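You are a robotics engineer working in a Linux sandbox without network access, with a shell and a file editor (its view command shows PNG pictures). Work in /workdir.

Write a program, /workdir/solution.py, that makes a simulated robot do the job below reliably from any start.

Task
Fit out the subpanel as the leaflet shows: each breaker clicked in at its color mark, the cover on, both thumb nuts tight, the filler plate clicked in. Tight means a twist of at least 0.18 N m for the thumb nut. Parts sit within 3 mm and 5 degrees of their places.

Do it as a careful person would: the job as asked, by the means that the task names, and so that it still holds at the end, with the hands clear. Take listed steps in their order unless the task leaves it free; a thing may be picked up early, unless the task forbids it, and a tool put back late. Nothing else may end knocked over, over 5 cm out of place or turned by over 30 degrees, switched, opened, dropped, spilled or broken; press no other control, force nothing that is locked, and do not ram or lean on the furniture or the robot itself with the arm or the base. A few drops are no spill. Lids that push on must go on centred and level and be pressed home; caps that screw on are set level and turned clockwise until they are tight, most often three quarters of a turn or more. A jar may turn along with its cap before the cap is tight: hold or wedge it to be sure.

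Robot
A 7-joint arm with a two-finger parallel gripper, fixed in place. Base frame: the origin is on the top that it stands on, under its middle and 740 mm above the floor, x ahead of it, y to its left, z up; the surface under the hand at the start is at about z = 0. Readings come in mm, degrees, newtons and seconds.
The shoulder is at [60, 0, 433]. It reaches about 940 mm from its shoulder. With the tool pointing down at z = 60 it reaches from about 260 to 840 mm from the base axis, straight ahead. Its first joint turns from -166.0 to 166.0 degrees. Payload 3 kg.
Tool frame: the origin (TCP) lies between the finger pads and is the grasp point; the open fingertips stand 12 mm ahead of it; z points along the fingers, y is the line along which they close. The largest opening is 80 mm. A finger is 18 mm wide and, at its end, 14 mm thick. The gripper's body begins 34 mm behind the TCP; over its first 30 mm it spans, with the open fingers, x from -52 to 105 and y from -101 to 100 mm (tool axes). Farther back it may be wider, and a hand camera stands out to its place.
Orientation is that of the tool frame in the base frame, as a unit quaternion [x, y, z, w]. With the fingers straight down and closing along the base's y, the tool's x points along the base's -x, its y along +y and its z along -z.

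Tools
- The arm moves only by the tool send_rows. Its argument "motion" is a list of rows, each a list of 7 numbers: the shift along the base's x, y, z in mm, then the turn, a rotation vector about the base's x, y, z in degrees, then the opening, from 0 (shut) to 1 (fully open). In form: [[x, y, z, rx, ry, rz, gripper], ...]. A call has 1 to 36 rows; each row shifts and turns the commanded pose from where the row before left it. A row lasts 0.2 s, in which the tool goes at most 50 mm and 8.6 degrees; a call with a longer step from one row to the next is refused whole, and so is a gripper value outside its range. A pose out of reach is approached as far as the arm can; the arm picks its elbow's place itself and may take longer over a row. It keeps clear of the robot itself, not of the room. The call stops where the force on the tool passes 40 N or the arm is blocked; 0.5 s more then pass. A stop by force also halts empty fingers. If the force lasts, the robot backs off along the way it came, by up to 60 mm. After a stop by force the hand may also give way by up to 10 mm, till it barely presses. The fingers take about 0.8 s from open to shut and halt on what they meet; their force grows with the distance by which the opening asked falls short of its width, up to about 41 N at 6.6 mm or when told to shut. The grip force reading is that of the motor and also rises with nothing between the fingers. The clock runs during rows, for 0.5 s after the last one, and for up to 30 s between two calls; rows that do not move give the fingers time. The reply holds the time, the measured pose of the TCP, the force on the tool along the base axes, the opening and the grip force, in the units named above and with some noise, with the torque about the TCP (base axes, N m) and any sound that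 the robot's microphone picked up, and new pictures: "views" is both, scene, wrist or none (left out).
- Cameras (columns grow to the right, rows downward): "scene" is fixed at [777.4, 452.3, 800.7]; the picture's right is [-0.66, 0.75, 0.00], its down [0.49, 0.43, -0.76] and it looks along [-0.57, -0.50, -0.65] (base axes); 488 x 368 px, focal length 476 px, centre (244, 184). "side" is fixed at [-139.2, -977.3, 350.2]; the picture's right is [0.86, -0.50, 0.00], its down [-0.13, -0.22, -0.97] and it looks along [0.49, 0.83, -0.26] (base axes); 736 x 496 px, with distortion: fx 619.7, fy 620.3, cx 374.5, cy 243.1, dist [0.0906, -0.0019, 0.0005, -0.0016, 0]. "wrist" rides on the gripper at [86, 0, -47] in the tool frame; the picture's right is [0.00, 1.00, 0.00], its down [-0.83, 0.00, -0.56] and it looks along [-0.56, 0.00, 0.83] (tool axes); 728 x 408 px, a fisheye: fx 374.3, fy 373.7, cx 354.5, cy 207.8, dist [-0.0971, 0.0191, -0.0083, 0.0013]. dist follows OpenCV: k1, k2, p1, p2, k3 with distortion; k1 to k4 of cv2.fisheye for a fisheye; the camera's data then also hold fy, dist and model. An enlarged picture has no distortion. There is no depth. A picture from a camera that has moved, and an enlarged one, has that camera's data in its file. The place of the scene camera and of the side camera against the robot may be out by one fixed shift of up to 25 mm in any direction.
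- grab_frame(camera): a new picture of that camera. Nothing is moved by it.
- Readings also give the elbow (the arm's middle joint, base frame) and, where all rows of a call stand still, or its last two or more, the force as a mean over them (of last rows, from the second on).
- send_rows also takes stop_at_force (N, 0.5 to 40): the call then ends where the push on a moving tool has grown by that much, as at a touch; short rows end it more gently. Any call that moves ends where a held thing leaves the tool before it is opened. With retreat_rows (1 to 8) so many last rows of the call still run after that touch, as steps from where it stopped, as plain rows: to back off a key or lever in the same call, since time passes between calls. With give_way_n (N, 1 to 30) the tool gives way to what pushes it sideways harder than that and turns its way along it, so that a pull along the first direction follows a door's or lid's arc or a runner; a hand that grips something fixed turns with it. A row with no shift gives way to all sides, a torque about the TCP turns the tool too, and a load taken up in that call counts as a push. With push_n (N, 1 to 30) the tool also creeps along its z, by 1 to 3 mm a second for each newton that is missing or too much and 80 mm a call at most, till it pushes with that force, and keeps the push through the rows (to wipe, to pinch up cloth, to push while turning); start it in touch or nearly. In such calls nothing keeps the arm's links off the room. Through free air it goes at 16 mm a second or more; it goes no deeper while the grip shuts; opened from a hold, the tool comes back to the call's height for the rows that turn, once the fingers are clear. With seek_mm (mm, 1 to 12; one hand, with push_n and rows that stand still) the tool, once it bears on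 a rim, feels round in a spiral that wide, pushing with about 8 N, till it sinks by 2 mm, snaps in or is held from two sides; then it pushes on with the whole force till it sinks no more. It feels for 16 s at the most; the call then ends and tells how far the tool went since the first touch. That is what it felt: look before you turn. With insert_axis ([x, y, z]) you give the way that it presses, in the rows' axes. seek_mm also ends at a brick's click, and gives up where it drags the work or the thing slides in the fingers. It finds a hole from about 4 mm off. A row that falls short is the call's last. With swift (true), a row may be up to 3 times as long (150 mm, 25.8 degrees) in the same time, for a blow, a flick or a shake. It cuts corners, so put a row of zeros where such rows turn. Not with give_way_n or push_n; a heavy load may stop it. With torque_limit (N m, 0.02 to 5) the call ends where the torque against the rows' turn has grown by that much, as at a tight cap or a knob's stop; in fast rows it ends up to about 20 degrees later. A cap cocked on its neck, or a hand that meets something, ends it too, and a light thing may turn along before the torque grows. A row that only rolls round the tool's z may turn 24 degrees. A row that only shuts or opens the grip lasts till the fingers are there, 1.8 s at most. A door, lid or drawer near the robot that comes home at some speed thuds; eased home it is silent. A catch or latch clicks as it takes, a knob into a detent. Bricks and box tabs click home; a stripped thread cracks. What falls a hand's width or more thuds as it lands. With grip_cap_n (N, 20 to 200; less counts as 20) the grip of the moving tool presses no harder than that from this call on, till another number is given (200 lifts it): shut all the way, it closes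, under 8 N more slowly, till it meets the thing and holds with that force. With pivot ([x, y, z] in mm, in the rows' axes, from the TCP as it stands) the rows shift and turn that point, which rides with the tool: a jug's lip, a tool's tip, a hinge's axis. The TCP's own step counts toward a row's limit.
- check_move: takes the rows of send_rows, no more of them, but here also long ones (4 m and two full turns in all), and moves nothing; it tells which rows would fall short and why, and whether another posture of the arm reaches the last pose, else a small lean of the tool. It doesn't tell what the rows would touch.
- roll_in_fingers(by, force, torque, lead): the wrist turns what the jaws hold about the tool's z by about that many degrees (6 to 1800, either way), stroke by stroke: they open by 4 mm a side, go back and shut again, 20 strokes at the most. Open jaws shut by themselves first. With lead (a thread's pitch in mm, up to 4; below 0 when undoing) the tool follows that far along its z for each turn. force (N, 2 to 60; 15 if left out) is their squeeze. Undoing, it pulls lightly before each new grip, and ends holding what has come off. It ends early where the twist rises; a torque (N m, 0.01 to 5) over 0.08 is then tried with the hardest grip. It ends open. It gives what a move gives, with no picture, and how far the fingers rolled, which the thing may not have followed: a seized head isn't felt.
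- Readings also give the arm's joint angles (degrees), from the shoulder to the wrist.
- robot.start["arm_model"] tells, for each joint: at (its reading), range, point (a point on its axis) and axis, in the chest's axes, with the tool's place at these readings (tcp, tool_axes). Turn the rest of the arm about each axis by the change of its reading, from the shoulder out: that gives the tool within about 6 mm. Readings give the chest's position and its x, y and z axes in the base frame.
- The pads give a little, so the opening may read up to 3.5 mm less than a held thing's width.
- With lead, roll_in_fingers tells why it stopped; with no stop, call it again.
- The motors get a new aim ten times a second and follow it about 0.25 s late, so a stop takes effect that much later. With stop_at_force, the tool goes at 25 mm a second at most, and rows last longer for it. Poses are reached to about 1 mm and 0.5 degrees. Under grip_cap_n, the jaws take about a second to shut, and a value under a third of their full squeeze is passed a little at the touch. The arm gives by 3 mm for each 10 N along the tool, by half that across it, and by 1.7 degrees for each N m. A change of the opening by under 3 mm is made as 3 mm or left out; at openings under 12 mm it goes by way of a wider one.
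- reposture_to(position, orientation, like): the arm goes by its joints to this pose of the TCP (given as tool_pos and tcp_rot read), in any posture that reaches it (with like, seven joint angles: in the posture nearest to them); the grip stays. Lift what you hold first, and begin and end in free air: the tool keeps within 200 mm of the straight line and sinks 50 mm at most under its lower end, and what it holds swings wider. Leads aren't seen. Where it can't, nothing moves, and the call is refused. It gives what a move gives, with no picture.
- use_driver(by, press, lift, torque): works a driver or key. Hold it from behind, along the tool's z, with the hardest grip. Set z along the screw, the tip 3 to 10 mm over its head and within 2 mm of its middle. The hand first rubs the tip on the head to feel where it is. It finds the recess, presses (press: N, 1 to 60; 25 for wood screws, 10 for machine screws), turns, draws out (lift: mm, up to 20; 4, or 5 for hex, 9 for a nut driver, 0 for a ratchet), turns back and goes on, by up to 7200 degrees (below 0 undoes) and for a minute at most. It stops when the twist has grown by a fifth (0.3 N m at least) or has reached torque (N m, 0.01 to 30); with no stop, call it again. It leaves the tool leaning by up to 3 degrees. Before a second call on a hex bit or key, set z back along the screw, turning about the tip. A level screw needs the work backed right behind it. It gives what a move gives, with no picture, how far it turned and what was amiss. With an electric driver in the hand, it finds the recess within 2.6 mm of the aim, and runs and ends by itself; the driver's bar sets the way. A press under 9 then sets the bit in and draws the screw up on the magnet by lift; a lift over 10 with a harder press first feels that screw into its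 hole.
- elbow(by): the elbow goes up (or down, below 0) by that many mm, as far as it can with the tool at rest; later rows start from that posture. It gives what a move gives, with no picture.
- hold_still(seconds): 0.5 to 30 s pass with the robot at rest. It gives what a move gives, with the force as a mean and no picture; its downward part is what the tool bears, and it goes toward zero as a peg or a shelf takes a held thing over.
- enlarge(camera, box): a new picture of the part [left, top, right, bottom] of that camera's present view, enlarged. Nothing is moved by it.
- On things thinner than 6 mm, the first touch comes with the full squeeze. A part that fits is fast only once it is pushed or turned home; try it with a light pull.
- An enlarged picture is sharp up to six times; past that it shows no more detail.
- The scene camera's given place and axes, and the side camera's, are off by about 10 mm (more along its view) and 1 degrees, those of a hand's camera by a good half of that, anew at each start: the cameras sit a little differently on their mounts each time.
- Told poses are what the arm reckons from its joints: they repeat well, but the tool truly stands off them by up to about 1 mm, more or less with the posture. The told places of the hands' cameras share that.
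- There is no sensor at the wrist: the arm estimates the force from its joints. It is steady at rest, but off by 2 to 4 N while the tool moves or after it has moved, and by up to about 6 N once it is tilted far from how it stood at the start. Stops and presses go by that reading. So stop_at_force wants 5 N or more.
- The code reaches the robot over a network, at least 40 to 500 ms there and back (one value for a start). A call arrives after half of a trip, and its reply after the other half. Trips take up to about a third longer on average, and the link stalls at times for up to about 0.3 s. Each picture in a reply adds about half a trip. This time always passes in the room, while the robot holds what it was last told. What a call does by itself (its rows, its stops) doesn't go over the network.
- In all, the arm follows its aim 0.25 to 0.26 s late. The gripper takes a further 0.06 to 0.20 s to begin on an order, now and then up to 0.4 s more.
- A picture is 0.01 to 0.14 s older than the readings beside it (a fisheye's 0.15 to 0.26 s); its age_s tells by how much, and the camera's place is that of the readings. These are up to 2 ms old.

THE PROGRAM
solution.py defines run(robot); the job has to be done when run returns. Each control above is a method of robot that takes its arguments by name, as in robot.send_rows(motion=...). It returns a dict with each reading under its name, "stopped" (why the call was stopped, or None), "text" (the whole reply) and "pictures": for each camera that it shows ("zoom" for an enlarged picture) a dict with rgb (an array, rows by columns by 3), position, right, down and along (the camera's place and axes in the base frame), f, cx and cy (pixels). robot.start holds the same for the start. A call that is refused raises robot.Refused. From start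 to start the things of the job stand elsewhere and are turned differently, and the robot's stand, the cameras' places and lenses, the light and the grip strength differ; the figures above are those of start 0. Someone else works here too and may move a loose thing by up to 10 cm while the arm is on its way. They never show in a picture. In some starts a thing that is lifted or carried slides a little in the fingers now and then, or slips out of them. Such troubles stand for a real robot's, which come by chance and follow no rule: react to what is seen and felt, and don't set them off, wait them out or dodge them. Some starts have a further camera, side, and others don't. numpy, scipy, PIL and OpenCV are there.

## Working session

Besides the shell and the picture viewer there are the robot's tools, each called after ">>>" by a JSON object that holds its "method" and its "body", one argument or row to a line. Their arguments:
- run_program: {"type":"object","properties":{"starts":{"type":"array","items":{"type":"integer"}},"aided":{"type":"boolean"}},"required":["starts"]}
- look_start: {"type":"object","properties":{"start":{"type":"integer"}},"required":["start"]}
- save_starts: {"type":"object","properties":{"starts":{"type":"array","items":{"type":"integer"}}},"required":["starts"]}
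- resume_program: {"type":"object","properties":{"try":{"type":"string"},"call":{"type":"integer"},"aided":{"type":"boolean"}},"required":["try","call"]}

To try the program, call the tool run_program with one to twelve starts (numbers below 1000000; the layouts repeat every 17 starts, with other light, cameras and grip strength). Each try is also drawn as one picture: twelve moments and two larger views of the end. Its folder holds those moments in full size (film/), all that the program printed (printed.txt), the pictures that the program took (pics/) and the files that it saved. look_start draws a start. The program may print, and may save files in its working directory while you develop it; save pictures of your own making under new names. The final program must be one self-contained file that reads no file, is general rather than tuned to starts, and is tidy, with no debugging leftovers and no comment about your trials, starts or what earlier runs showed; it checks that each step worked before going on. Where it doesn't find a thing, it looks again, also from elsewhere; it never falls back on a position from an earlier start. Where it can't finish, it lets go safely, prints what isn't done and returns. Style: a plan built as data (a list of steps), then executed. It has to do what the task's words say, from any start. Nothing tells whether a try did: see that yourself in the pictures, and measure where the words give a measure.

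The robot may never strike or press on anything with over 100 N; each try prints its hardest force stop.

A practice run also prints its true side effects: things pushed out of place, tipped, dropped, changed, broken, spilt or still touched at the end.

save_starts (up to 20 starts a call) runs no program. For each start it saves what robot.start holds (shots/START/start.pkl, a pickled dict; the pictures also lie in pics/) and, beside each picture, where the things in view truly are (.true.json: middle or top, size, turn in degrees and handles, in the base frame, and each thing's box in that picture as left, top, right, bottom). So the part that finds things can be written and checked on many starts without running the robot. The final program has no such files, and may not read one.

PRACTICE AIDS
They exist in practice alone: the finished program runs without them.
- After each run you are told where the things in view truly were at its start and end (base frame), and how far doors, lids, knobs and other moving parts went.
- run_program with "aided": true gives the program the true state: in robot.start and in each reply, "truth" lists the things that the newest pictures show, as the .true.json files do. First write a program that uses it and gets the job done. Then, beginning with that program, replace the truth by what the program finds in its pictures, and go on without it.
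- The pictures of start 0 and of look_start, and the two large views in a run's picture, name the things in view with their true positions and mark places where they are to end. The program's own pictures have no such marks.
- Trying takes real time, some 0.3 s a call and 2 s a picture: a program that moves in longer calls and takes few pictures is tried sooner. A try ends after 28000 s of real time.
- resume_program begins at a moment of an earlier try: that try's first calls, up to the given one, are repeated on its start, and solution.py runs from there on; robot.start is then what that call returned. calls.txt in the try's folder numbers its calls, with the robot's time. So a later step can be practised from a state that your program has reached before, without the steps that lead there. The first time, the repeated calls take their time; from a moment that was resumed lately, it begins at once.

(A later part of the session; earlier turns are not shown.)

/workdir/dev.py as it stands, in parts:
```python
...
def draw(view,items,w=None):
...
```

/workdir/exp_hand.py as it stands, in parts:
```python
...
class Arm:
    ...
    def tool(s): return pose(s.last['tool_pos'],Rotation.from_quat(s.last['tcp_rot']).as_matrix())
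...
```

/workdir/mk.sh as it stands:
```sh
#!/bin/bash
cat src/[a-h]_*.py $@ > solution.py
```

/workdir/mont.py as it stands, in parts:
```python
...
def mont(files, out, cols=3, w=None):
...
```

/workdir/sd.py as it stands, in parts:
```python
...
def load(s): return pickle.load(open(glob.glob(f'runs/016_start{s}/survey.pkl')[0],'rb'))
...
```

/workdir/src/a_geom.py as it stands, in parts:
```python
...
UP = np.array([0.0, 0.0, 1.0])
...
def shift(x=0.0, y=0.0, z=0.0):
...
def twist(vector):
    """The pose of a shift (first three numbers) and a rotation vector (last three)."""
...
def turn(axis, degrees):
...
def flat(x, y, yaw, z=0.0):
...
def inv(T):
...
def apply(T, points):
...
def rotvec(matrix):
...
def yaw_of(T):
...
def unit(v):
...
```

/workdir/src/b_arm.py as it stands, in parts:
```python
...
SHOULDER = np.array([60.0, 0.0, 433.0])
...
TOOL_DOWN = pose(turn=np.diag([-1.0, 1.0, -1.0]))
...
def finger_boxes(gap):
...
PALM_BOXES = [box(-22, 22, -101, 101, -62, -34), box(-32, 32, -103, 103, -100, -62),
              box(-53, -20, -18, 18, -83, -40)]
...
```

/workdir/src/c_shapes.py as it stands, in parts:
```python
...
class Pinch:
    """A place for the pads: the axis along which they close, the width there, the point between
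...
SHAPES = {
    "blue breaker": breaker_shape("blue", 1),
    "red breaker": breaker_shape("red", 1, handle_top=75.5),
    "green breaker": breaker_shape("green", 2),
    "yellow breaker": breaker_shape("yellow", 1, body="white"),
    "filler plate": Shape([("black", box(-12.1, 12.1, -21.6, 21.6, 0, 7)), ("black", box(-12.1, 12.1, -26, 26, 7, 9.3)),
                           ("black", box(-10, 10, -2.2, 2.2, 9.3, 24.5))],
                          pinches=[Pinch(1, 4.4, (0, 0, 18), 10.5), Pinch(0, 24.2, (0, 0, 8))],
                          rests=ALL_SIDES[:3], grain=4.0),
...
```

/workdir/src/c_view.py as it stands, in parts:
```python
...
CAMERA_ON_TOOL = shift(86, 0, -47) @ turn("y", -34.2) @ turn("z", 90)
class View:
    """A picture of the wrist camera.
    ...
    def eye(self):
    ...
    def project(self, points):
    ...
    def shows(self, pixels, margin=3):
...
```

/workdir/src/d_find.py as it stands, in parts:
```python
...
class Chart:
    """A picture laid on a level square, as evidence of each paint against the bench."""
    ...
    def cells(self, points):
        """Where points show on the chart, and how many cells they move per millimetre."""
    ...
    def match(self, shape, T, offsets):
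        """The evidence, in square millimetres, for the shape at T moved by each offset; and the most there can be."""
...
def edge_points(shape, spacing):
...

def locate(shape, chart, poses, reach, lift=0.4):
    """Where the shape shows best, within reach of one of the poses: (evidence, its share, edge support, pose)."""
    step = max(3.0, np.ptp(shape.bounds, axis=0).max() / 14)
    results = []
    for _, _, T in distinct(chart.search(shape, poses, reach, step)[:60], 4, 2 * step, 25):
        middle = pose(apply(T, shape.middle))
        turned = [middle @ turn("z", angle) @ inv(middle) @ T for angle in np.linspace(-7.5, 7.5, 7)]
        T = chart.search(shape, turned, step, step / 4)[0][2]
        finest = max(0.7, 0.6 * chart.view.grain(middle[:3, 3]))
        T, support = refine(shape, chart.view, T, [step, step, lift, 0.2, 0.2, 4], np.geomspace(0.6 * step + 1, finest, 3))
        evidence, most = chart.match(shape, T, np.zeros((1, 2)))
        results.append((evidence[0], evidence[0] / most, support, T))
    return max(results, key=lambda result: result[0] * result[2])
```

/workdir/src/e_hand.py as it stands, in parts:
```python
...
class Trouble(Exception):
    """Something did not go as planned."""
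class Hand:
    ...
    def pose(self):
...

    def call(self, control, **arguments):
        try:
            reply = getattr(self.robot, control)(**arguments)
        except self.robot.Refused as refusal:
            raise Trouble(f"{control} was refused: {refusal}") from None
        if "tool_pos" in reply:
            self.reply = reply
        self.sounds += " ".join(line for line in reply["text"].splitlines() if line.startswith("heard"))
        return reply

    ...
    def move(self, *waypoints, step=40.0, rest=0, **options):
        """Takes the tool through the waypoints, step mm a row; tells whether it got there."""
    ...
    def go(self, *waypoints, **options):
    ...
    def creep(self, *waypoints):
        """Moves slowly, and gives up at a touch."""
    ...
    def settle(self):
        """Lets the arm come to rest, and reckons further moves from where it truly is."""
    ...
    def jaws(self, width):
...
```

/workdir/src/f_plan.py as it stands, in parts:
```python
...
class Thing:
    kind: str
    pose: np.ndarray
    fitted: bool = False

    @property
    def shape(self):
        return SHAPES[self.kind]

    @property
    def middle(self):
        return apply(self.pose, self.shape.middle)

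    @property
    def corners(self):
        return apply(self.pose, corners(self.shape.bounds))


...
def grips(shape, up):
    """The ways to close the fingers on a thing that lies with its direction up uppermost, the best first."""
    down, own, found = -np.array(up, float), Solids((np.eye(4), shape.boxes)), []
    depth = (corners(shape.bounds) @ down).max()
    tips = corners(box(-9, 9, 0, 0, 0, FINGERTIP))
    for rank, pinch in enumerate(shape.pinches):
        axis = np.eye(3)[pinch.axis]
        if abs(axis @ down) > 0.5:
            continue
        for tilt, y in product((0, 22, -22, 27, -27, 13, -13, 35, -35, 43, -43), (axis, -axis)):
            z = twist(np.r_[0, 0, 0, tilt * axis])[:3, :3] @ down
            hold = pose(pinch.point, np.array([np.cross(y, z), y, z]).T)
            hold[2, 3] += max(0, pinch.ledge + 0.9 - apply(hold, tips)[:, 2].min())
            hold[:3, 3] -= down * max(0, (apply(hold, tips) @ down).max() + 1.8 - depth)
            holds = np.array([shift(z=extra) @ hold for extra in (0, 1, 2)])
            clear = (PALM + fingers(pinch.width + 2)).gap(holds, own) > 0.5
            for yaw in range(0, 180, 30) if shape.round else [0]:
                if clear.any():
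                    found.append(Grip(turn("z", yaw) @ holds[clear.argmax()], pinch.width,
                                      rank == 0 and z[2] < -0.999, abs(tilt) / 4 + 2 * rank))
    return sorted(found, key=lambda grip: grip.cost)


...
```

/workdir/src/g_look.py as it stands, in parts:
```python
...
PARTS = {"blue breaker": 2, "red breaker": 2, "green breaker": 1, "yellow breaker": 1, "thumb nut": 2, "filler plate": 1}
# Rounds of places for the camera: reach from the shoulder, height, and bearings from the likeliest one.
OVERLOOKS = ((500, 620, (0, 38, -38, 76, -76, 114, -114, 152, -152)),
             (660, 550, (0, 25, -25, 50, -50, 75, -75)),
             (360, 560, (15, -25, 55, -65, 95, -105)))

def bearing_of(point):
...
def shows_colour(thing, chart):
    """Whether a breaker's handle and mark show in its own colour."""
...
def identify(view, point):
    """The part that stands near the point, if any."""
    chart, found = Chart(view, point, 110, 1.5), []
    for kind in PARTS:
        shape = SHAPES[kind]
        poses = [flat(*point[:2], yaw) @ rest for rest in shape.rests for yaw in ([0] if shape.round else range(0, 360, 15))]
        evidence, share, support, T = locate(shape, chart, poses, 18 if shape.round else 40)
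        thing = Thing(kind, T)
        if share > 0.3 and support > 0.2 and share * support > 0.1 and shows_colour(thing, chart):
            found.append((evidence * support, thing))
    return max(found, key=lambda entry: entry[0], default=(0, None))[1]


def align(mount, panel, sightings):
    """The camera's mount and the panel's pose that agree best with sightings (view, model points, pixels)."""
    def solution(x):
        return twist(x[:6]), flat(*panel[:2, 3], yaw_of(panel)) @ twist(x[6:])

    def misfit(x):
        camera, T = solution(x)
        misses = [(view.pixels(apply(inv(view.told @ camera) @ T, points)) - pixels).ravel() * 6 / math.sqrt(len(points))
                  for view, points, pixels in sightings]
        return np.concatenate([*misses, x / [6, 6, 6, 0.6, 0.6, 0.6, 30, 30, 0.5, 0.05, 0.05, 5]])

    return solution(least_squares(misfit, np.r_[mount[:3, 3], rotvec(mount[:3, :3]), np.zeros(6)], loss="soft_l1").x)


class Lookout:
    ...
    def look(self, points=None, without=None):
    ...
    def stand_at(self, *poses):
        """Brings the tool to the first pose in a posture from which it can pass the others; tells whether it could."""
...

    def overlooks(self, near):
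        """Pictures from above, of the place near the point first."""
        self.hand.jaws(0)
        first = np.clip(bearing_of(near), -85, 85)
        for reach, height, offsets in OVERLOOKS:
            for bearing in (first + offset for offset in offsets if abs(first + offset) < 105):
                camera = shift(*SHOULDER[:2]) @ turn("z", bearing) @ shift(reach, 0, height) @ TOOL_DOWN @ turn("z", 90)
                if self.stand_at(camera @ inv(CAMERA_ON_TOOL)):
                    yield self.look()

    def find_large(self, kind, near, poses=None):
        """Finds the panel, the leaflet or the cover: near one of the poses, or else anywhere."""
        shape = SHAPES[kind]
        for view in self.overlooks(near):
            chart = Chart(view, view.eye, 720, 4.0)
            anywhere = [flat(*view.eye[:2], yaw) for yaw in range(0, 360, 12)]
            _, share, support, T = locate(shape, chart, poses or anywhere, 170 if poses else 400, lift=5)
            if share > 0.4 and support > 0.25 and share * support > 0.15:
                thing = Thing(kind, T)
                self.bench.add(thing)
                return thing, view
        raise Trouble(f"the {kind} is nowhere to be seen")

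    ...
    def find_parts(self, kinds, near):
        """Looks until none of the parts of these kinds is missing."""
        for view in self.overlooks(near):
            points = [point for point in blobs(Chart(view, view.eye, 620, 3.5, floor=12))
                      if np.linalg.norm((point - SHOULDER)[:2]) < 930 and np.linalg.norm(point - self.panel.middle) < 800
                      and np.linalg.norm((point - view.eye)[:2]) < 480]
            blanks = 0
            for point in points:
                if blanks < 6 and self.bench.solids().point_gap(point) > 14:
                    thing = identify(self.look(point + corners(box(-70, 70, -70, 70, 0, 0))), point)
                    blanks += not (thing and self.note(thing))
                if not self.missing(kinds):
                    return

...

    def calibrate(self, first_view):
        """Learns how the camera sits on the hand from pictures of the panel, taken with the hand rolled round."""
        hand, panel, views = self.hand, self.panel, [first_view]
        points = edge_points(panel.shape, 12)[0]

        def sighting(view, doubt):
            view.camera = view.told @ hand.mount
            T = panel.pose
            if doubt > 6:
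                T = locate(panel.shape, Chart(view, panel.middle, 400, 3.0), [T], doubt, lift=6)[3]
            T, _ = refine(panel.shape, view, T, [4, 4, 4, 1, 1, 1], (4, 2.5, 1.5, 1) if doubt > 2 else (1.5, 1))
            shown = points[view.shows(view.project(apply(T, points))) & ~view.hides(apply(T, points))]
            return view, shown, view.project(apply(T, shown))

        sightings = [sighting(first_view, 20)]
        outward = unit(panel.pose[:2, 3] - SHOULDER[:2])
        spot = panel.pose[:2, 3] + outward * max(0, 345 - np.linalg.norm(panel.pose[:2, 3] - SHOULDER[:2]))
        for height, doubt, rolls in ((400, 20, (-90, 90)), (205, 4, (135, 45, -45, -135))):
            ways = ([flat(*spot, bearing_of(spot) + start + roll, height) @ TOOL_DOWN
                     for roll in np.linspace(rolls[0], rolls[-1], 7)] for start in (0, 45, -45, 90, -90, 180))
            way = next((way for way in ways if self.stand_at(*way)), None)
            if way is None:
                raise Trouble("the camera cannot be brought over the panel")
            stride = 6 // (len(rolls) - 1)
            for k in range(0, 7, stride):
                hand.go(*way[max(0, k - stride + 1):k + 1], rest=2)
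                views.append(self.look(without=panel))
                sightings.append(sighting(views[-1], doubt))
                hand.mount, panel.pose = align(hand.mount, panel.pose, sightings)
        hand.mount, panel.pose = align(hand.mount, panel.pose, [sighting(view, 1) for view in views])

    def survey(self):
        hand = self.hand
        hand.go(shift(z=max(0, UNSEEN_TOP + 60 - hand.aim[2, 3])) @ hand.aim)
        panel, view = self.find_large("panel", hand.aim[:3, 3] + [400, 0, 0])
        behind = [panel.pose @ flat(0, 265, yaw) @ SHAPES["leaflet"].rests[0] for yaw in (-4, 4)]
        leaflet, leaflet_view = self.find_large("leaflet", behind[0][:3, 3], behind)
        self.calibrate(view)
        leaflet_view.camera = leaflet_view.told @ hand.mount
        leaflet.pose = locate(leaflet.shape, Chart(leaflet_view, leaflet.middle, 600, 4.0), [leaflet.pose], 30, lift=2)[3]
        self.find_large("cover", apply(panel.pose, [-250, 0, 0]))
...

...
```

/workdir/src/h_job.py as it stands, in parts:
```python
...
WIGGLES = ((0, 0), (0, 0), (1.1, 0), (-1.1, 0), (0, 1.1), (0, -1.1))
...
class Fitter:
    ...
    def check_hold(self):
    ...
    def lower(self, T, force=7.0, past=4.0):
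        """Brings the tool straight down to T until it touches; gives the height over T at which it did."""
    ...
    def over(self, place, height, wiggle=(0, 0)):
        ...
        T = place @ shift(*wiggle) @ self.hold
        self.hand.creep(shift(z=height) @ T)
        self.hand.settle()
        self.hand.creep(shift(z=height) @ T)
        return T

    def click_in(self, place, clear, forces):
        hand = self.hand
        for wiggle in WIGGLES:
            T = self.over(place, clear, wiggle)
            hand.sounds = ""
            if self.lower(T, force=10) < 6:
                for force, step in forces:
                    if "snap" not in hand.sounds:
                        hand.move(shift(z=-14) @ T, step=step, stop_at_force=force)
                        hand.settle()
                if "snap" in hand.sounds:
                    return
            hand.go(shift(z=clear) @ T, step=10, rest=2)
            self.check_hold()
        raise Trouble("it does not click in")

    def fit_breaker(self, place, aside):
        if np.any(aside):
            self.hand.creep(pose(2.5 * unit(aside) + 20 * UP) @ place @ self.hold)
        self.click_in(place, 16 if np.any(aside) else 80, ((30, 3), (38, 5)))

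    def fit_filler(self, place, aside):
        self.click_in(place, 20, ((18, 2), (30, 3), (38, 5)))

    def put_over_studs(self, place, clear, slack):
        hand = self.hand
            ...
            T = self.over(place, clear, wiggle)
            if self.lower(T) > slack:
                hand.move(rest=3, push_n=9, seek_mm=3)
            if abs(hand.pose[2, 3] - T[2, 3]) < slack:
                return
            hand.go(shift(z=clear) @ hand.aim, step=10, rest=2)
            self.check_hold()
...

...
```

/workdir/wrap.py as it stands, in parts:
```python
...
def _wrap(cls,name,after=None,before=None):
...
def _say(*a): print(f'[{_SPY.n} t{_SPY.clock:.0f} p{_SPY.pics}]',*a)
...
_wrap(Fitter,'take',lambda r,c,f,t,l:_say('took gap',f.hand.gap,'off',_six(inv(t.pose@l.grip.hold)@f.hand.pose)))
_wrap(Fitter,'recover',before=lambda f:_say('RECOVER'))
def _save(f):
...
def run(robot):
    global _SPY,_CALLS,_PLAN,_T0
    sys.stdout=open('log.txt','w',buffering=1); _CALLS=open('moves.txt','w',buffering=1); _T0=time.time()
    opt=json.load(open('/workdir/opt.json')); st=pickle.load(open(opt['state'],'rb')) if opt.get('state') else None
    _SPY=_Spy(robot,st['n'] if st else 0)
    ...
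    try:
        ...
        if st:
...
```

```bash
cd /workdir && cat > t15.py <<'E'
from dev import *
rng=np.random.default_rng(0)
pic0=json.load(open('runs/019_start1013/pics/022_wrist.json')); print({k:v for k,v in pic0.items()})
pts=edge_points(SHAPES['panel'],12)[0]
def mk(tool):
    C=tool@CAMERA_ON_TOOL
    p=dict(pic0,rgb=np.zeros((408,728,3),np.uint8),position=C[:3,3],right=C[:3,0],down=C[:3,1],along=C[:3,2])
    return View(p,np.eye(4))
P=flat(350,-190,0)
def over(b,reach=500,h=620): return shift(*SHOULDER[:2]) @ turn("z", b) @ shift(reach, 0, h) @ TOOL_DOWN @ turn("z", 90)@inv(CAMERA_ON_TOOL)
def at(x,y,roll,h): return P@flat(x,y,-33+roll,h)@TOOL_DOWN
sets={'old':[over(-36),at(0,0,-90,400),at(0,0,90,400)]+[at(0,0,r,205) for r in (135,45,-45,-135)]}
sets['old+leaflet']=sets['old']+[over(8)]
sets['shift']=[over(-36),over(8),at(0,0,-90,400),at(0,0,90,400)]+[at(x,0,r,205) for r,x in zip((135,45,-45,-135),(100,33,-33,-100))]
sets['shift2']=[over(-36),over(8),at(0,0,-90,400),at(0,0,90,400)]+[at(x,0,r,205) for r,x in zip((135,45,-45,-135),(80,-80,80,-80))]
sets['shift3']=[over(-36),over(8),at(120,0,-90,400),at(-120,0,90,400)]+[at(x,0,r,205) for r,x in zip((135,45,-45,-135),(-90,-90,90,90))]
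sets['shift4']=[over(-36),over(8),at(120,0,-90,400),at(-120,0,90,400)]+[at(x,0,r,230) for r,x in zip((135,45,-45,-135),(-90,90,90,-90))]
for name,tools in sets.items():
    views=[mk(T) for T in tools]; E=[]
    for it in range(40):
        M=twist(rng.normal(0,1,6)*[4,4,4,.4,.4,.4]); S=[]
        for v,T in zip(views,tools):
            d=np.linalg.norm(T[:3,3]-P[:3,3])/300
            v.camera=T@twist(rng.normal(0,1,6)*[.5,.5,.4,.08,.08,.08])@CAMERA_ON_TOOL@M
            u=v.project(apply(P,pts)); ok=v.shows(u)
            S.append((v,pts[ok],u[ok]+rng.normal(0,.3,2)))
        m,p=align(np.eye(4),P@flat(3,3,1),S)
        e=CAMERA_ON_TOOL@m@inv(CAMERA_ON_TOOL@M)
        E.append(np.r_[e[:3,3],rotvec(e[:3,:3]),(apply(p,[-89,-30,40])-apply(P,[-89,-30,40])),yaw_of(inv(P)@p)])
    print(name,np.sqrt((np.array(E)**2).mean(0)),[len(s[1]) for s in S])
E
python3 t15.py
```

```text
{'position': [447.1, -135.8, 252.6], 'right': [-0.8266, -0.5628, -0.0029], 'down': [-0.4666, 0.6825, 0.5626], 'along': [-0.3146, 0.4664, -0.8267], 'f': 374.3, 'cx': 354.5, 'cy': 207.8, 'fy': 373.7, 'dist': [-0.0971, 0.0191, -0.0083, 0.0013], 'model': 'fisheye', 'age_s': 0.222}
old [0.44 0.55 1.78 0.14 0.13 0.67 0.51 1.12 1.66 0.69] [242, 187, 200, 202, 183, 197, 179]
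old+leaflet [0.34 0.49 1.46 0.09 0.09 0.32 0.34 0.48 1.48 0.32] [238, 182, 197, 202, 183, 197, 177, 191]
shift [0.5  0.48 1.88 0.11 0.13 0.17 0.25 0.33 1.79 0.19] [242, 200, 191, 202, 221, 160, 206, 117]
shift2 [0.44 0.36 1.32 0.07 0.1  0.19 0.34 0.31 1.3  0.18] [242, 201, 192, 202, 219, 242, 194, 134]
shift3 [0.36 0.53 1.31 0.09 0.09 0.18 0.31 0.4  1.27 0.18] [242, 211, 238, 237, 198, 242, 198, 242]
shift4 [0.58 0.47 1.32 0.09 0.13 0.19 0.35 0.38 1.35 0.2 ] [242, 203, 232, 233, 192, 119, 192, 121]
```

```bash
cd /workdir && cat >> dev.py <<'E'
def runpic(run,k,mount=np.eye(4),screens=()):
    fs=sorted(f for f in glob.glob(f'runs/{run}/pics/*.png') if '000_' not in f)
    f=fs[k-1]; p=json.load(open(f[:-3]+'json')); p['rgb']=cv2.imread(f)[:,:,::-1].copy()
    return View(p,mount,screens)
def state(run,n=None):
    fs=sorted(glob.glob(f'runs/{run}/state_*.pkl'),key=lambda s:int(s.split('_')[-1][:-4]))
    return pickle.load(open(fs[0] if n is None else f'runs/{run}/state_{n}.pkl','rb'))
E
cat > t16.py <<'E'
from dev import *
run='019_start1008'; st=state(run)
ims=[draw(runpic(run,k),[],500) for k in (10,20,27,16,29,48,55,18,19)]
mont(ims,'v/a.png',3)
E
python3 t16.py; python3 -c "
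import json
for t in json.load(open('shots/5/pics/000_scene.true.json'))['things']: print(t['name'],t['centre'])"
```

```text
subpanel cover [7.0, 339.0, 13.0]
fifteen-amp breaker [521.0, 117.0, 12.0]
twenty-amp breaker [617.0, 155.0, 38.0]
double breaker [549.0, 335.0, 25.0]
twenty-amp breaker [665.0, 335.0, 38.0]
fifteen-amp breaker [737.0, 512.0, 12.0]
ground fault breaker [713.0, 171.0, 12.0]
thumb nut [864.0, 205.0, 8.0]
thumb nut [796.0, 279.0, 8.0]
filler plate [771.0, 356.0, 13.0]
subpanel leaflet [296.0, 608.0, 133.0]
```

View /workdir/v/a.png

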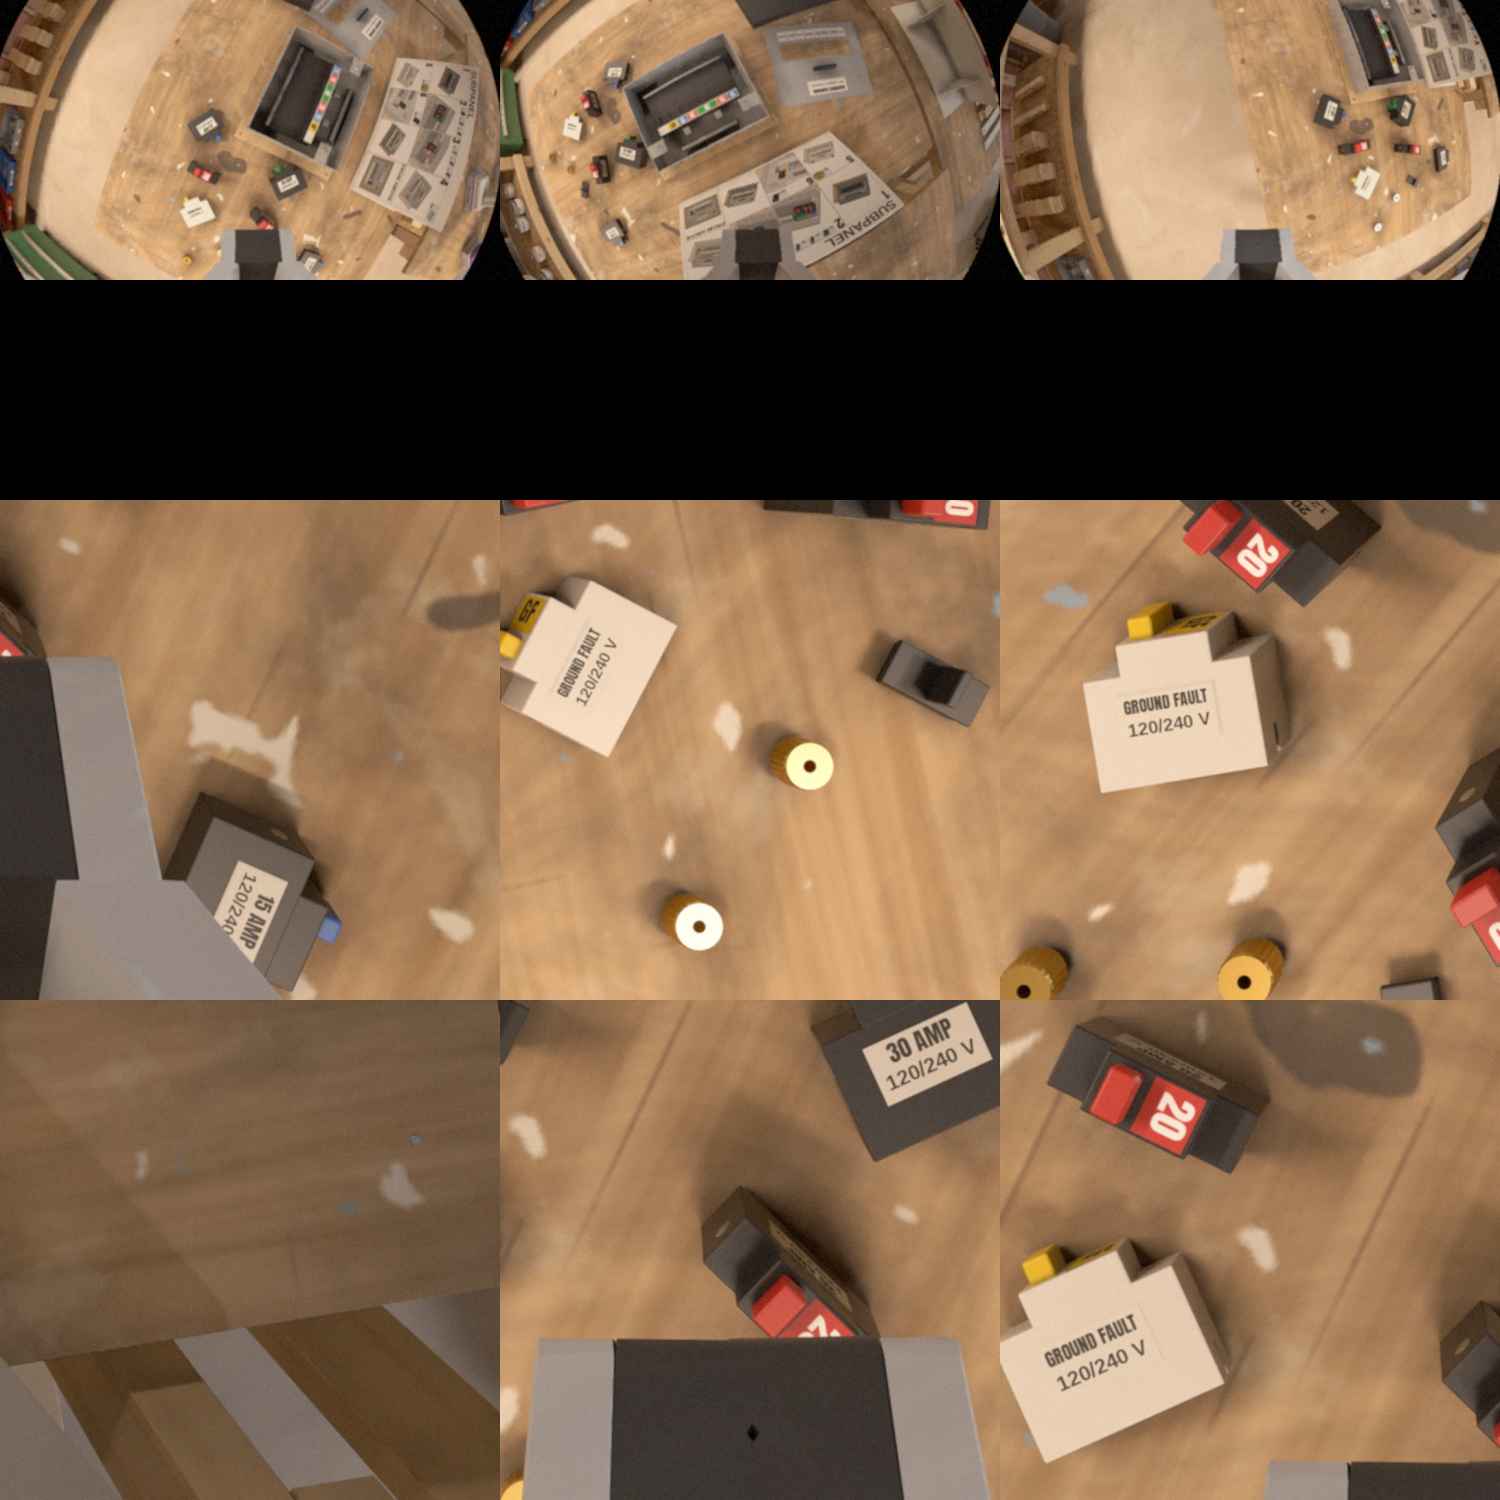

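```bash
cd /workdir && cat > t16.py <<'E'
from dev import *
import re
for run in sys.argv[1:]:
    st=state(run)
    for l in open(f'runs/{run}/log.txt'):
        m=re.match(r'\[(\d+) t\d+ p(\d+)\] identify \[ *(\S+) +(\S+)\] (.*)',l)
        if not m: continue
        k=int(m[2]); pt=np.array([float(m[3]),float(m[4]),12])
        if not(m[5]=='None' or 'filler' in m[5] or 'nut' in m[5]): continue
        v=runpic(run,k,st['mount'])
        tool=v.told@inv(CAMERA_ON_TOOL); v.screens=[(tool,finger_boxes(0)+PALM_BOXES)]
        ch=Chart(v,pt,110,1.5); out=[]
        for kind in ('filler plate','thumb nut'):
            sh=SHAPES[kind]
            poses = [flat(*pt[:2], yaw) @ rest for rest in sh.rests for yaw in ([0] if sh.round else range(0, 360, 15))]
            e,s,u,T=locate(sh,ch,poses,18 if sh.round else 40)
            r,c=np.clip(ch.cells(apply(T,sh.spots))[0]+.5,0,len(ch.grid)-1).astype(int).T
            out.append(f'{kind[:3]} {s:.2f} {u:.2f} L{np.median(ch.tones[r,c,0]):.2f}')
        if m[5]!='None' or max(float(o.split()[1]) for o in out)>0.2: print(run[-4:],k,out,m[5][:14])
E
python3 t16.py 019_start1003 019_start1008 019_start1013 019_start1017
python3 - <<'E'
import pickle,numpy as np
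L=pickle.load(open('/workdir/layouts.pkl','rb'))
print(type(L), type(L[0]), L[0] if not isinstance(L[0],list) else L[0][:2])
E
```

```text
1003 11 ['fil -0.83 0.07 L-0.11', 'thu 0.99 0.43 L0.06'] ('thumb nut', 
1003 12 ['fil 0.00 0.00 L-0.02', 'thu 0.93 0.46 L0.41'] ('thumb nut', 
1003 19 ['fil 0.98 0.38 L-0.88', 'thu -0.69 0.15 L-0.96'] ('filler plate
1008 11 ['fil 0.00 0.03 L-0.08', 'thu 0.90 0.38 L0.00'] ('thumb nut', 
1008 16 ['fil 0.24 0.22 L-1.00', 'thu -0.02 0.11 L0.53'] None
1008 17 ['fil 0.23 0.13 L-0.71', 'thu -0.02 0.10 L0.53'] None
1008 18 ['fil 0.38 0.21 L-0.80', 'thu -0.16 0.20 L-0.82'] None
1008 19 ['fil 0.26 0.13 L-0.79', 'thu -0.43 0.06 L0.18'] None
1008 23 ['fil -0.34 0.07 L-0.61', 'thu 0.68 0.13 L-0.70'] None
1008 24 ['fil 0.64 0.31 L-1.48', 'thu -0.02 0.14 L0.56'] None
1008 25 ['fil 0.62 0.13 L-1.43', 'thu -0.03 0.14 L0.54'] None
1008 28 ['fil -0.68 0.11 L-0.19', 'thu 0.71 0.46 L0.46'] ('thumb nut', 
1008 31 ['fil -0.43 0.09 L0.63', 'thu 0.68 0.14 L-0.10'] None
1008 32 ['fil -0.08 0.03 L0.52', 'thu 0.70 0.09 L-0.37'] None
1008 33 ['fil 0.19 0.07 L0.42', 'thu 0.29 0.02 L0.65'] None
1008 34 ['fil -0.05 0.10 L0.71', 'thu 0.55 0.13 L0.07'] None
1008 35 ['fil 0.04 0.20 L0.28', 'thu 0.23 0.09 L0.33'] None
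1008 36 ['fil -0.15 0.03 L0.58', 'thu 0.28 0.02 L0.65'] None
1008 41 ['fil 0.51 0.18 L-0.14', 'thu -0.34 0.09 L-0.13'] None
1008 42 ['fil 0.47 0.25 L-1.16', 'thu -0.56 0.05 L-0.15'] None
1008 43 ['fil -0.48 0.02 L-0.56', 'thu 0.58 0.09 L-0.49'] None
1008 44 ['fil 0.23 0.06 L-0.13', 'thu -0.51 0.05 L0.02'] None
1008 52 ['fil 0.21 0.18 L-0.35', 'thu -0.43 0.14 L0.20'] None
1008 55 ['fil 0.43 0.24 L0.28', 'thu 0.29 0.08 L-0.36'] ('filler plate
1013 11 ['fil -0.83 0.04 L-0.07', 'thu 0.95 0.49 L-0.07'] ('thumb nut', 
1013 12 ['fil -0.40 0.06 L-0.03', 'thu 0.96 0.48 L-0.11'] ('thumb nut', 
1013 19 ['fil -0.55 0.07 L-0.40', 'thu 0.31 0.13 L-0.78'] None
1013 20 ['fil 0.94 0.44 L-0.58', 'thu -0.64 0.12 L-0.58'] ('filler plate
1017 15 ['fil 0.00 0.10 L-0.00', 'thu 0.43 0.63 L0.51'] ('thumb nut', 
1017 18 ['fil 0.51 0.23 L-0.11', 'thu 0.16 0.14 L0.48'] None
1017 19 ['fil 0.95 0.42 L-0.41', 'thu -0.59 0.15 L-0.66'] ('filler plate
1017 21 ['fil -0.04 0.02 L0.26', 'thu 0.23 0.13 L0.48'] None
1017 24 ['fil -0.04 0.02 L0.29', 'thu 0.22 0.15 L0.49'] None
1017 26 ['fil 0.68 0.07 L-0.99', 'thu 0.89 0.07 L-0.42'] None
1017 27 ['fil -0.14 0.19 L-0.95', 'thu 0.80 0.05 L-0.44'] None
1017 28 ['fil -0.24 0.06 L-0.80', 'thu 0.85 0.07 L-0.45'] None
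1017 29 ['fil -0.36 0.05 L-0.91', 'thu 0.75 0.04 L-0.39'] None
1017 30 ['fil -0.14 0.23 L-0.97', 'thu 0.71 0.14 L-0.44'] None
1017 31 ['fil -0.19 0.09 L-0.31', 'thu 0.83 0.06 L-0.44'] None
1017 33 ['fil -0.74 0.11 L-0.05', 'thu 0.87 0.36 L0.12'] ('thumb nut', 
<class 'dict'> <class 'list'> [('panel', array([[ 6.123234e-17,  1.000000e+00,  0.000000e+00,  3.100000e+02],
       [-1.000000e+00,  6.123234e-17,  0.000000e+00, -5.000000e+01],
       [ 0.000000e+00,  0.000000e+00,  1.000000e+00,  0.000000e+00],
       [ 0.000000e+00,  0.000000e+00,  0.000000e+00,  1.000000e+00]])), ('cover', array([[-1.74524064e-02,  9.99847695e-01,  0.00000000e+00,
         2.79000000e+02],
       [-9.99847695e-01, -1.74524064e-02,  0.00000000e+00,
         2.75000000e+02],
       [ 0.00000000e+00,  0.00000000e+00,  1.00000000e+00,
         0.00000000e+00],
       [ 0.00000000e+00,  0.00000000e+00,  0.00000000e+00,
         1.00000000e+00]]))]
```

```bash
cd /workdir && python3 - <<'E'
import re
def sub(f,a,b,n=1):
    s=open(f).read(); assert s.count(a)>=1,(f,a); open(f,'w').write(s.replace(a,b) if n==0 else s.replace(a,b,n))
sub('src/f_plan.py','pinch.ledge + 0.9 - apply','pinch.ledge + 2.6 - apply')
sub('src/c_shapes.py','Pinch(1, 4.4, (0, 0, 18), 10.5)','Pinch(1, 4.4, (0, 0, 18), 9.3)')
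sub('src/d_find.py','def locate(shape, chart, poses, reach, lift=0.4):','def locate(shape, chart, poses, reach, lift=0.1):')
sub('src/d_find.py','[step, step, lift, 0.2, 0.2, 4]','[step, step, lift, 0.1, 0.1, 4]')
g='src/g_look.py'
sub(g,'''        if share > 0.3 and support > 0.2 and share * support > 0.1 and shows_colour(thing, chart):''',
'''        least_share, least_support = PROOF.get(kind, (0.3, 0.2))
        if share > least_share and support > least_support and share * support > 0.1 and shows_colour(thing, chart):''')
sub(g,'''# Rounds of places for the camera''','''# The small parts are easily taken for a stain: they have to show more of their colours or of their edges.
PROOF = {"filler plate": (0.72, 0.25), "thumb nut": (0.3, 0.28)}
# Rounds of places for the camera''')
sub(g,'''        return twist(x[:6]), flat(*panel[:2, 3], yaw_of(panel)) @ twist(x[6:])''','''        return twist(x[:6]), flat(*panel[:2, 3], yaw_of(panel)) @ flat(*x[6:])''')
sub(g,'''x / [6, 6, 6, 0.6, 0.6, 0.6, 30, 30, 0.5, 0.05, 0.05, 5]''','''x / [6, 6, 6, 0.6, 0.6, 0.6, 30, 30, 5]''')
sub(g,'''rotvec(mount[:3, :3]), np.zeros(6)]''','''rotvec(mount[:3, :3]), np.zeros(3)]''')
sub(g,'''    def overlooks(self, near):
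        """Pictures from above, of the place near the point first."""
        self.hand.jaws(0)
        first = np.clip(bearing_of(near), -85, 85)
        for reach, height, offsets in OVERLOOKS:
            for bearing in (first + offset for offset in offsets if abs(first + offset) < 105):
                camera = shift(*SHOULDER[:2]) @ turn("z", bearing) @ shift(reach, 0, height) @ TOOL_DOWN @ turn("z", 90)
                if self.stand_at(camera @ inv(CAMERA_ON_TOOL)):
                    yield self.look()
''','''    def overlooks(self, near, aimed=False):
        """Pictures from above, of the place near the point first; aimed ones look right at it."""
        self.hand.jaws(0)
        first, far = np.clip(bearing_of(near), -85, 85), np.linalg.norm((near - SHOULDER)[:2])
        close = np.clip(far + 60, 440, 620)
        pitch = math.degrees(math.atan2(max(0, far + 90 - close), 590))
        for reach, height, pitch, offsets in [(close, 590, pitch, (0, 18, -18))] * aimed + OVERLOOKS:
            for bearing in (first + offset for offset in offsets if abs(first + offset) < 105):
                camera = flat(*SHOULDER[:2], bearing) @ shift(reach, 0, height) @ turn("y", -pitch) @ TOOL_DOWN @ turn("z", 90)
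                if self.stand_at(camera @ inv(CAMERA_ON_TOOL)):
                    yield self.look()
''')
sub(g,'''# Rounds of places for the camera: reach from the shoulder, height, and bearings from the likeliest one.
OVERLOOKS = ((500, 620, (0, 38, -38, 76, -76, 114, -114, 152, -152)),
             (660, 550, (0, 25, -25, 50, -50, 75, -75)),
             (360, 560, (15, -25, 55, -65, 95, -105)))''','''# Rounds of places for the camera: reach from the shoulder, height, pitch, and bearings from the likeliest one.
OVERLOOKS = [(500, 620, 0, (0, 38, -38, 76, -76, 114, -114, 152, -152)),
             (660, 550, 0, (0, 25, -25, 50, -50, 75, -75)),
             (360, 560, 0, (15, -25, 55, -65, 95, -105))]''')
sub(g,'''        for view in self.overlooks(near):
            points =''','''        for view in self.overlooks(near, aimed=True):
            points =''')
sub(g,'np.linalg.norm((point - view.eye)[:2]) < 480]','np.linalg.norm((point - view.eye)[:2]) < 520]')
sub(g,'''    def calibrate(self, first_view):
        """Learns how the camera sits on the hand from pictures of the panel, taken with the hand rolled round."""
        hand, panel, views = self.hand, self.panel, [first_view]
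''','''    def calibrate(self, views):
        """Learns how the camera sits on the hand, from these and further pictures of the panel."""
        hand, panel = self.hand, self.panel
''')
sub(g,'''            view.camera = view.told @ hand.mount
            T = panel.pose''','''            view.camera = view.told @ hand.mount
            view.screens = [screen for screen in view.screens if screen[1] is not panel.shape.boxes]
            T = panel.pose''')
sub(g,'''        sightings = [sighting(first_view, 20)]''','''        sightings = [sighting(view, 25) for view in views]''')
sub(g,'''        for height, doubt, rolls in ((400, 20, (-90, 90)), (205, 4, (135, 45, -45, -135))):
            ways = ([flat(*spot, bearing_of(spot) + start + roll, height) @ TOOL_DOWN
                     for roll in np.linspace(rolls[0], rolls[-1], 7)] for start in (0, 45, -45, 90, -90, 180))
''','''        across = np.array([-outward[1], outward[0]])
        for height, doubt, rolls in ((400, 20, (-90, 90)), (205, 4, (135, 45, -45, -135))):
            ways = ([flat(*spot + across * side * roll / 135, bearing_of(spot) + start + roll, height) @ TOOL_DOWN
                     for roll in np.linspace(rolls[0], rolls[-1], 7)]
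                    for side, start in product((90, -90, 0), (0, 45, -45, 90, -90, 180)))
''')
sub(g,'''self.look(without=panel))
                sightings''','''self.look())
                sightings''')
sub(g,'self.calibrate(view)','self.calibrate([view, leaflet_view])')
sub(g,'''        leaflet_view.camera = leaflet_view.told @ hand.mount
''','')
h='src/h_job.py'
sub(h,'''    def click_in(self, place, clear, forces):
        hand = self.hand
        for wiggle in WIGGLES:
            T = self.over(place, clear, wiggle)
            hand.sounds = ""
            if self.lower(T, force=10) < 6:
                for force, step in forces:
                    if "snap" not in hand.sounds:
                        hand.move(shift(z=-14) @ T, step=step, stop_at_force=force)
                        hand.settle()
                if "snap" in hand.sounds:
                    return
            hand.go(shift(z=clear) @ T, step=10, rest=2)
            self.check_hold()
        raise Trouble("it does not click in")

    def fit_breaker(self, place, aside):
        if np.any(aside):
            self.hand.creep(pose(2.5 * unit(aside) + 20 * UP) @ place @ self.hold)
        self.click_in(place, 16 if np.any(aside) else 80, ((30, 3), (38, 5)))

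    def fit_filler(self, place, aside):
        self.click_in(place, 20, ((18, 2), (30, 3), (38, 5)))
''','''    def feel_in(self, T, force, slack):
        """Presses the held thing down towards T, feeling round wherever it bears; tells whether it got there."""
        hand = self.hand
        height = hand.pose[2, 3] - T[2, 3]
        for _ in range(3):
            hand.move(rest=3, push_n=force, seek_mm=4)
            before, height = height, hand.pose[2, 3] - T[2, 3]
            if hand.gap < 1.5:
                raise Trouble("it slipped out of the fingers")
            if height < slack or before - height < 2:
                break
        return height < slack

    def click_in(self, place, clear):
        hand = self.hand
        for wiggle in WIGGLES:
            T = self.over(place, clear, wiggle)
            hand.sounds = ""
            if clear > 20:
                hand.move(shift(z=15) @ T, step=20, stop_at_force=8)
            if self.feel_in(T, 14, 5):
                for force, step in ((22, 2), (30, 3), (38, 5)):
                    if not hand.clicked:
                        hand.move(shift(z=-14) @ T, step=step, stop_at_force=force)
                        hand.settle()
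            if hand.clicked:
                return
            hand.go(shift(z=clear) @ T, step=10, rest=2)
            self.check_hold()
        raise Trouble("it does not click in")

    def fit_breaker(self, place, aside):
        if np.any(aside):
            self.hand.creep(pose(unit(aside) * 8 + 20 * UP) @ place @ self.hold)
        self.click_in(pose(unit(aside)) @ place, 16 if np.any(aside) else 80)

    def fit_filler(self, place, aside):
        self.click_in(place, 14)
''')
sub(h,'''        self.hand.creep(shift(z=height) @ T)
        self.hand.settle()
        self.hand.creep(shift(z=height) @ T)
''','''        self.hand.move(shift(z=height) @ T, step=20, stop_at_force=8)
        self.hand.settle()
        self.hand.move(shift(z=height) @ T, stop_at_force=8)
''')
sub(h,'''            if self.lower(T) > slack:
                hand.move(rest=3, push_n=9, seek_mm=3)
            if abs(hand.pose[2, 3] - T[2, 3]) < slack:
                return
''','''            if self.lower(T) < slack or self.feel_in(T, 9, slack):
                return
''')
sub('src/e_hand.py','''    def call(self, control''','''    @property
    def clicked(self):
        """Whether a catch was heard to take, and not to let go again."""
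        return self.sounds.rfind("snap") > self.sounds.rfind("pop")

    def call(self, control''')
sub('wrap.py',"_wrap(Fitter,'recover'","_wrap(Fitter,'feel_in',lambda r,c,f,T,*a:_say('feel',r,'off',apply(inv(f.lookout.panel.pose),[f.hand.pose[:3,3]])[0]-apply(inv(f.lookout.panel.pose),[T[:3,3]])[0]))\n_wrap(Fitter,'recover'")
E
sed -n 1,200p t9.py
```

```text
import os
exec(open('dev.py').read())
L=pickle.load(open('layouts.pkl','rb'))
JOB=[('blue breaker',0,1),('red breaker',1,1),('green breaker',2,2),('red breaker',4,1),('blue breaker',5,1),('yellow breaker',6,1),('cover',),('thumb nut',0),('thumb nut',1),('filler plate',)]
def sim(s,items,verbose=True):
    b=Bench()
    for k,T in items: b.add(Thing(k,T))
    P=b.all('panel')[0].pose; out=[]; t00=time.time(); todo=list(JOB); fails=0; bad=[]
    while todo:
        j=todo.pop(0); k=j[0]
        if 'breaker' in k: places=[P@shift(slot_x(j[1],j[2]),SLOT_Y,SEAT)]
        elif k=='cover': places=[P@shift(z=RIM)]
        elif k=='thumb nut': places=[P@shift(*STUDS[j[1]],101)]
        else: places=[P@shift(slot_x(7),SLOT_Y,88)@turn('z',y) for y in (0,180)]
        aside=np.zeros(3)
        if 'breaker' in k:
            for t in b.things:
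                d=apply(inv(places[0]),t.middle)[0]
                if t.fitted and abs(d)<45: aside-=np.sign(d)*14*P[:3,0]
        t0=time.time(); desc=''; done=False
        for n in range(7):
            pl=[Planner(b,th,places,aside) for th in b.all(k) if not th.fitted]
            for st in range(4):
                opts=[o for o in [(p.leg(st),p.thing) for p in pl] if o[0]]
                if opts: break
            if not opts: desc+=' NONE'; break
            leg,th=min(opts,key=lambda o:o[0].rank if hasattr(o[0],'rank') else (not o[0].final,o[0].goal[2,2]<.9,o[0].grip.width==0,o[0].cost))
            G=th.pose@leg.grip.hold
            desc+=f' {leg.cost:.0f}:'+('D' if not leg.grip.width else 'F' if leg.final else 'U' if leg.goal[2,2]>.9 else 'H')+(f'{tilt_of(G):.0f}' if not leg.final else '')
            th.pose=leg.goal
            if leg.final: th.fitted=done=True; break
        out.append(f'{k[0]}{desc} ({time.time()-t0:.0f}s)')
        if os.environ.get('V'): print(out[-1],flush=True)
        if not done:
            nb=sum('breaker' in x[0] for x in todo)
            if 'breaker' in k and nb and fails<4: todo.insert(nb,j); fails+=1
            else:
                th=[t for t in b.all(k) if not t.fitted][0]; bad.append((k,th.middle.round(),th.pose[2,2]>.9)); th.pose=places[0]; th.fitted=True
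    if verbose or bad: print(s,' | '.join(out),'BAD' if bad else '',bad or '',flush=True)
    return bad
if __name__=='__main__':
    for s in map(int,sys.argv[1:]): sim(s,L[s])
```

```bash
cd /workdir && python3 - <<'E'
s=open('wrap.py').read()
s=s.replace("""_wrap(Fitter,'recover',before=lambda f:_say('RECOVER'))""","""_REC=[0]
def _rec(f):
    _say('RECOVER'); _REC[0]+=1
    if _REC[0]>_OPT.get('recovers',4): raise RuntimeError('too many recoveries')
_wrap(Fitter,'recover',before=_rec)""")
s=s.replace("global _SPY,_CALLS,_PLAN,_T0","global _SPY,_CALLS,_PLAN,_T0,_OPT").replace("opt=json.load(","_OPT=opt=json.load(")
open('wrap.py','w').write(s)
E
./mk.sh wrap.py; echo '{"recovers":3}' > opt.json; python3 t9.py 0 5 13
```

```text
0 b 37:F (0s) | r 31:H13 60:U13 34:F (4s) | g 29:U0 36:F (1s) | r 32:U13 31:F (1s) | b 44:U22 29:F (1s) | y 31:U0 31:F (1s) | c 33:F (1s) | t 28:F (1s) | t 30:F (0s) | f 43:F (1s)  
5 b 33:H13 37:U22 13:F (2s) | r 19:F (0s) | g 14:D0 13:D0 22:H0 38:U22 12:F (2s) | r 21:F (0s) | b 100:D38 39:H0 37:U22 13:F (2s) | y 34:U22 13:F (1s) | c 19:F (0s) | t 51:U13 15:F (1s) | t 62:U27 15:F (0s) | f 46:U13 17:F (5s)  
13 b 44:U13 19:F (2s) | r 46:U13 27:F (1s) | g 46:H13 44:U13 17:F (2s) | r 24:H0 41:U43 17:F (2s) | b 18:H0 37:U22 11:F (2s) | y 57:U13 15:F (1s) | c 18:F (0s) | t 60:U13 15:F (1s) | t 61:U35 15:F (1s) | f 47:U13 15:F (2s)  
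```

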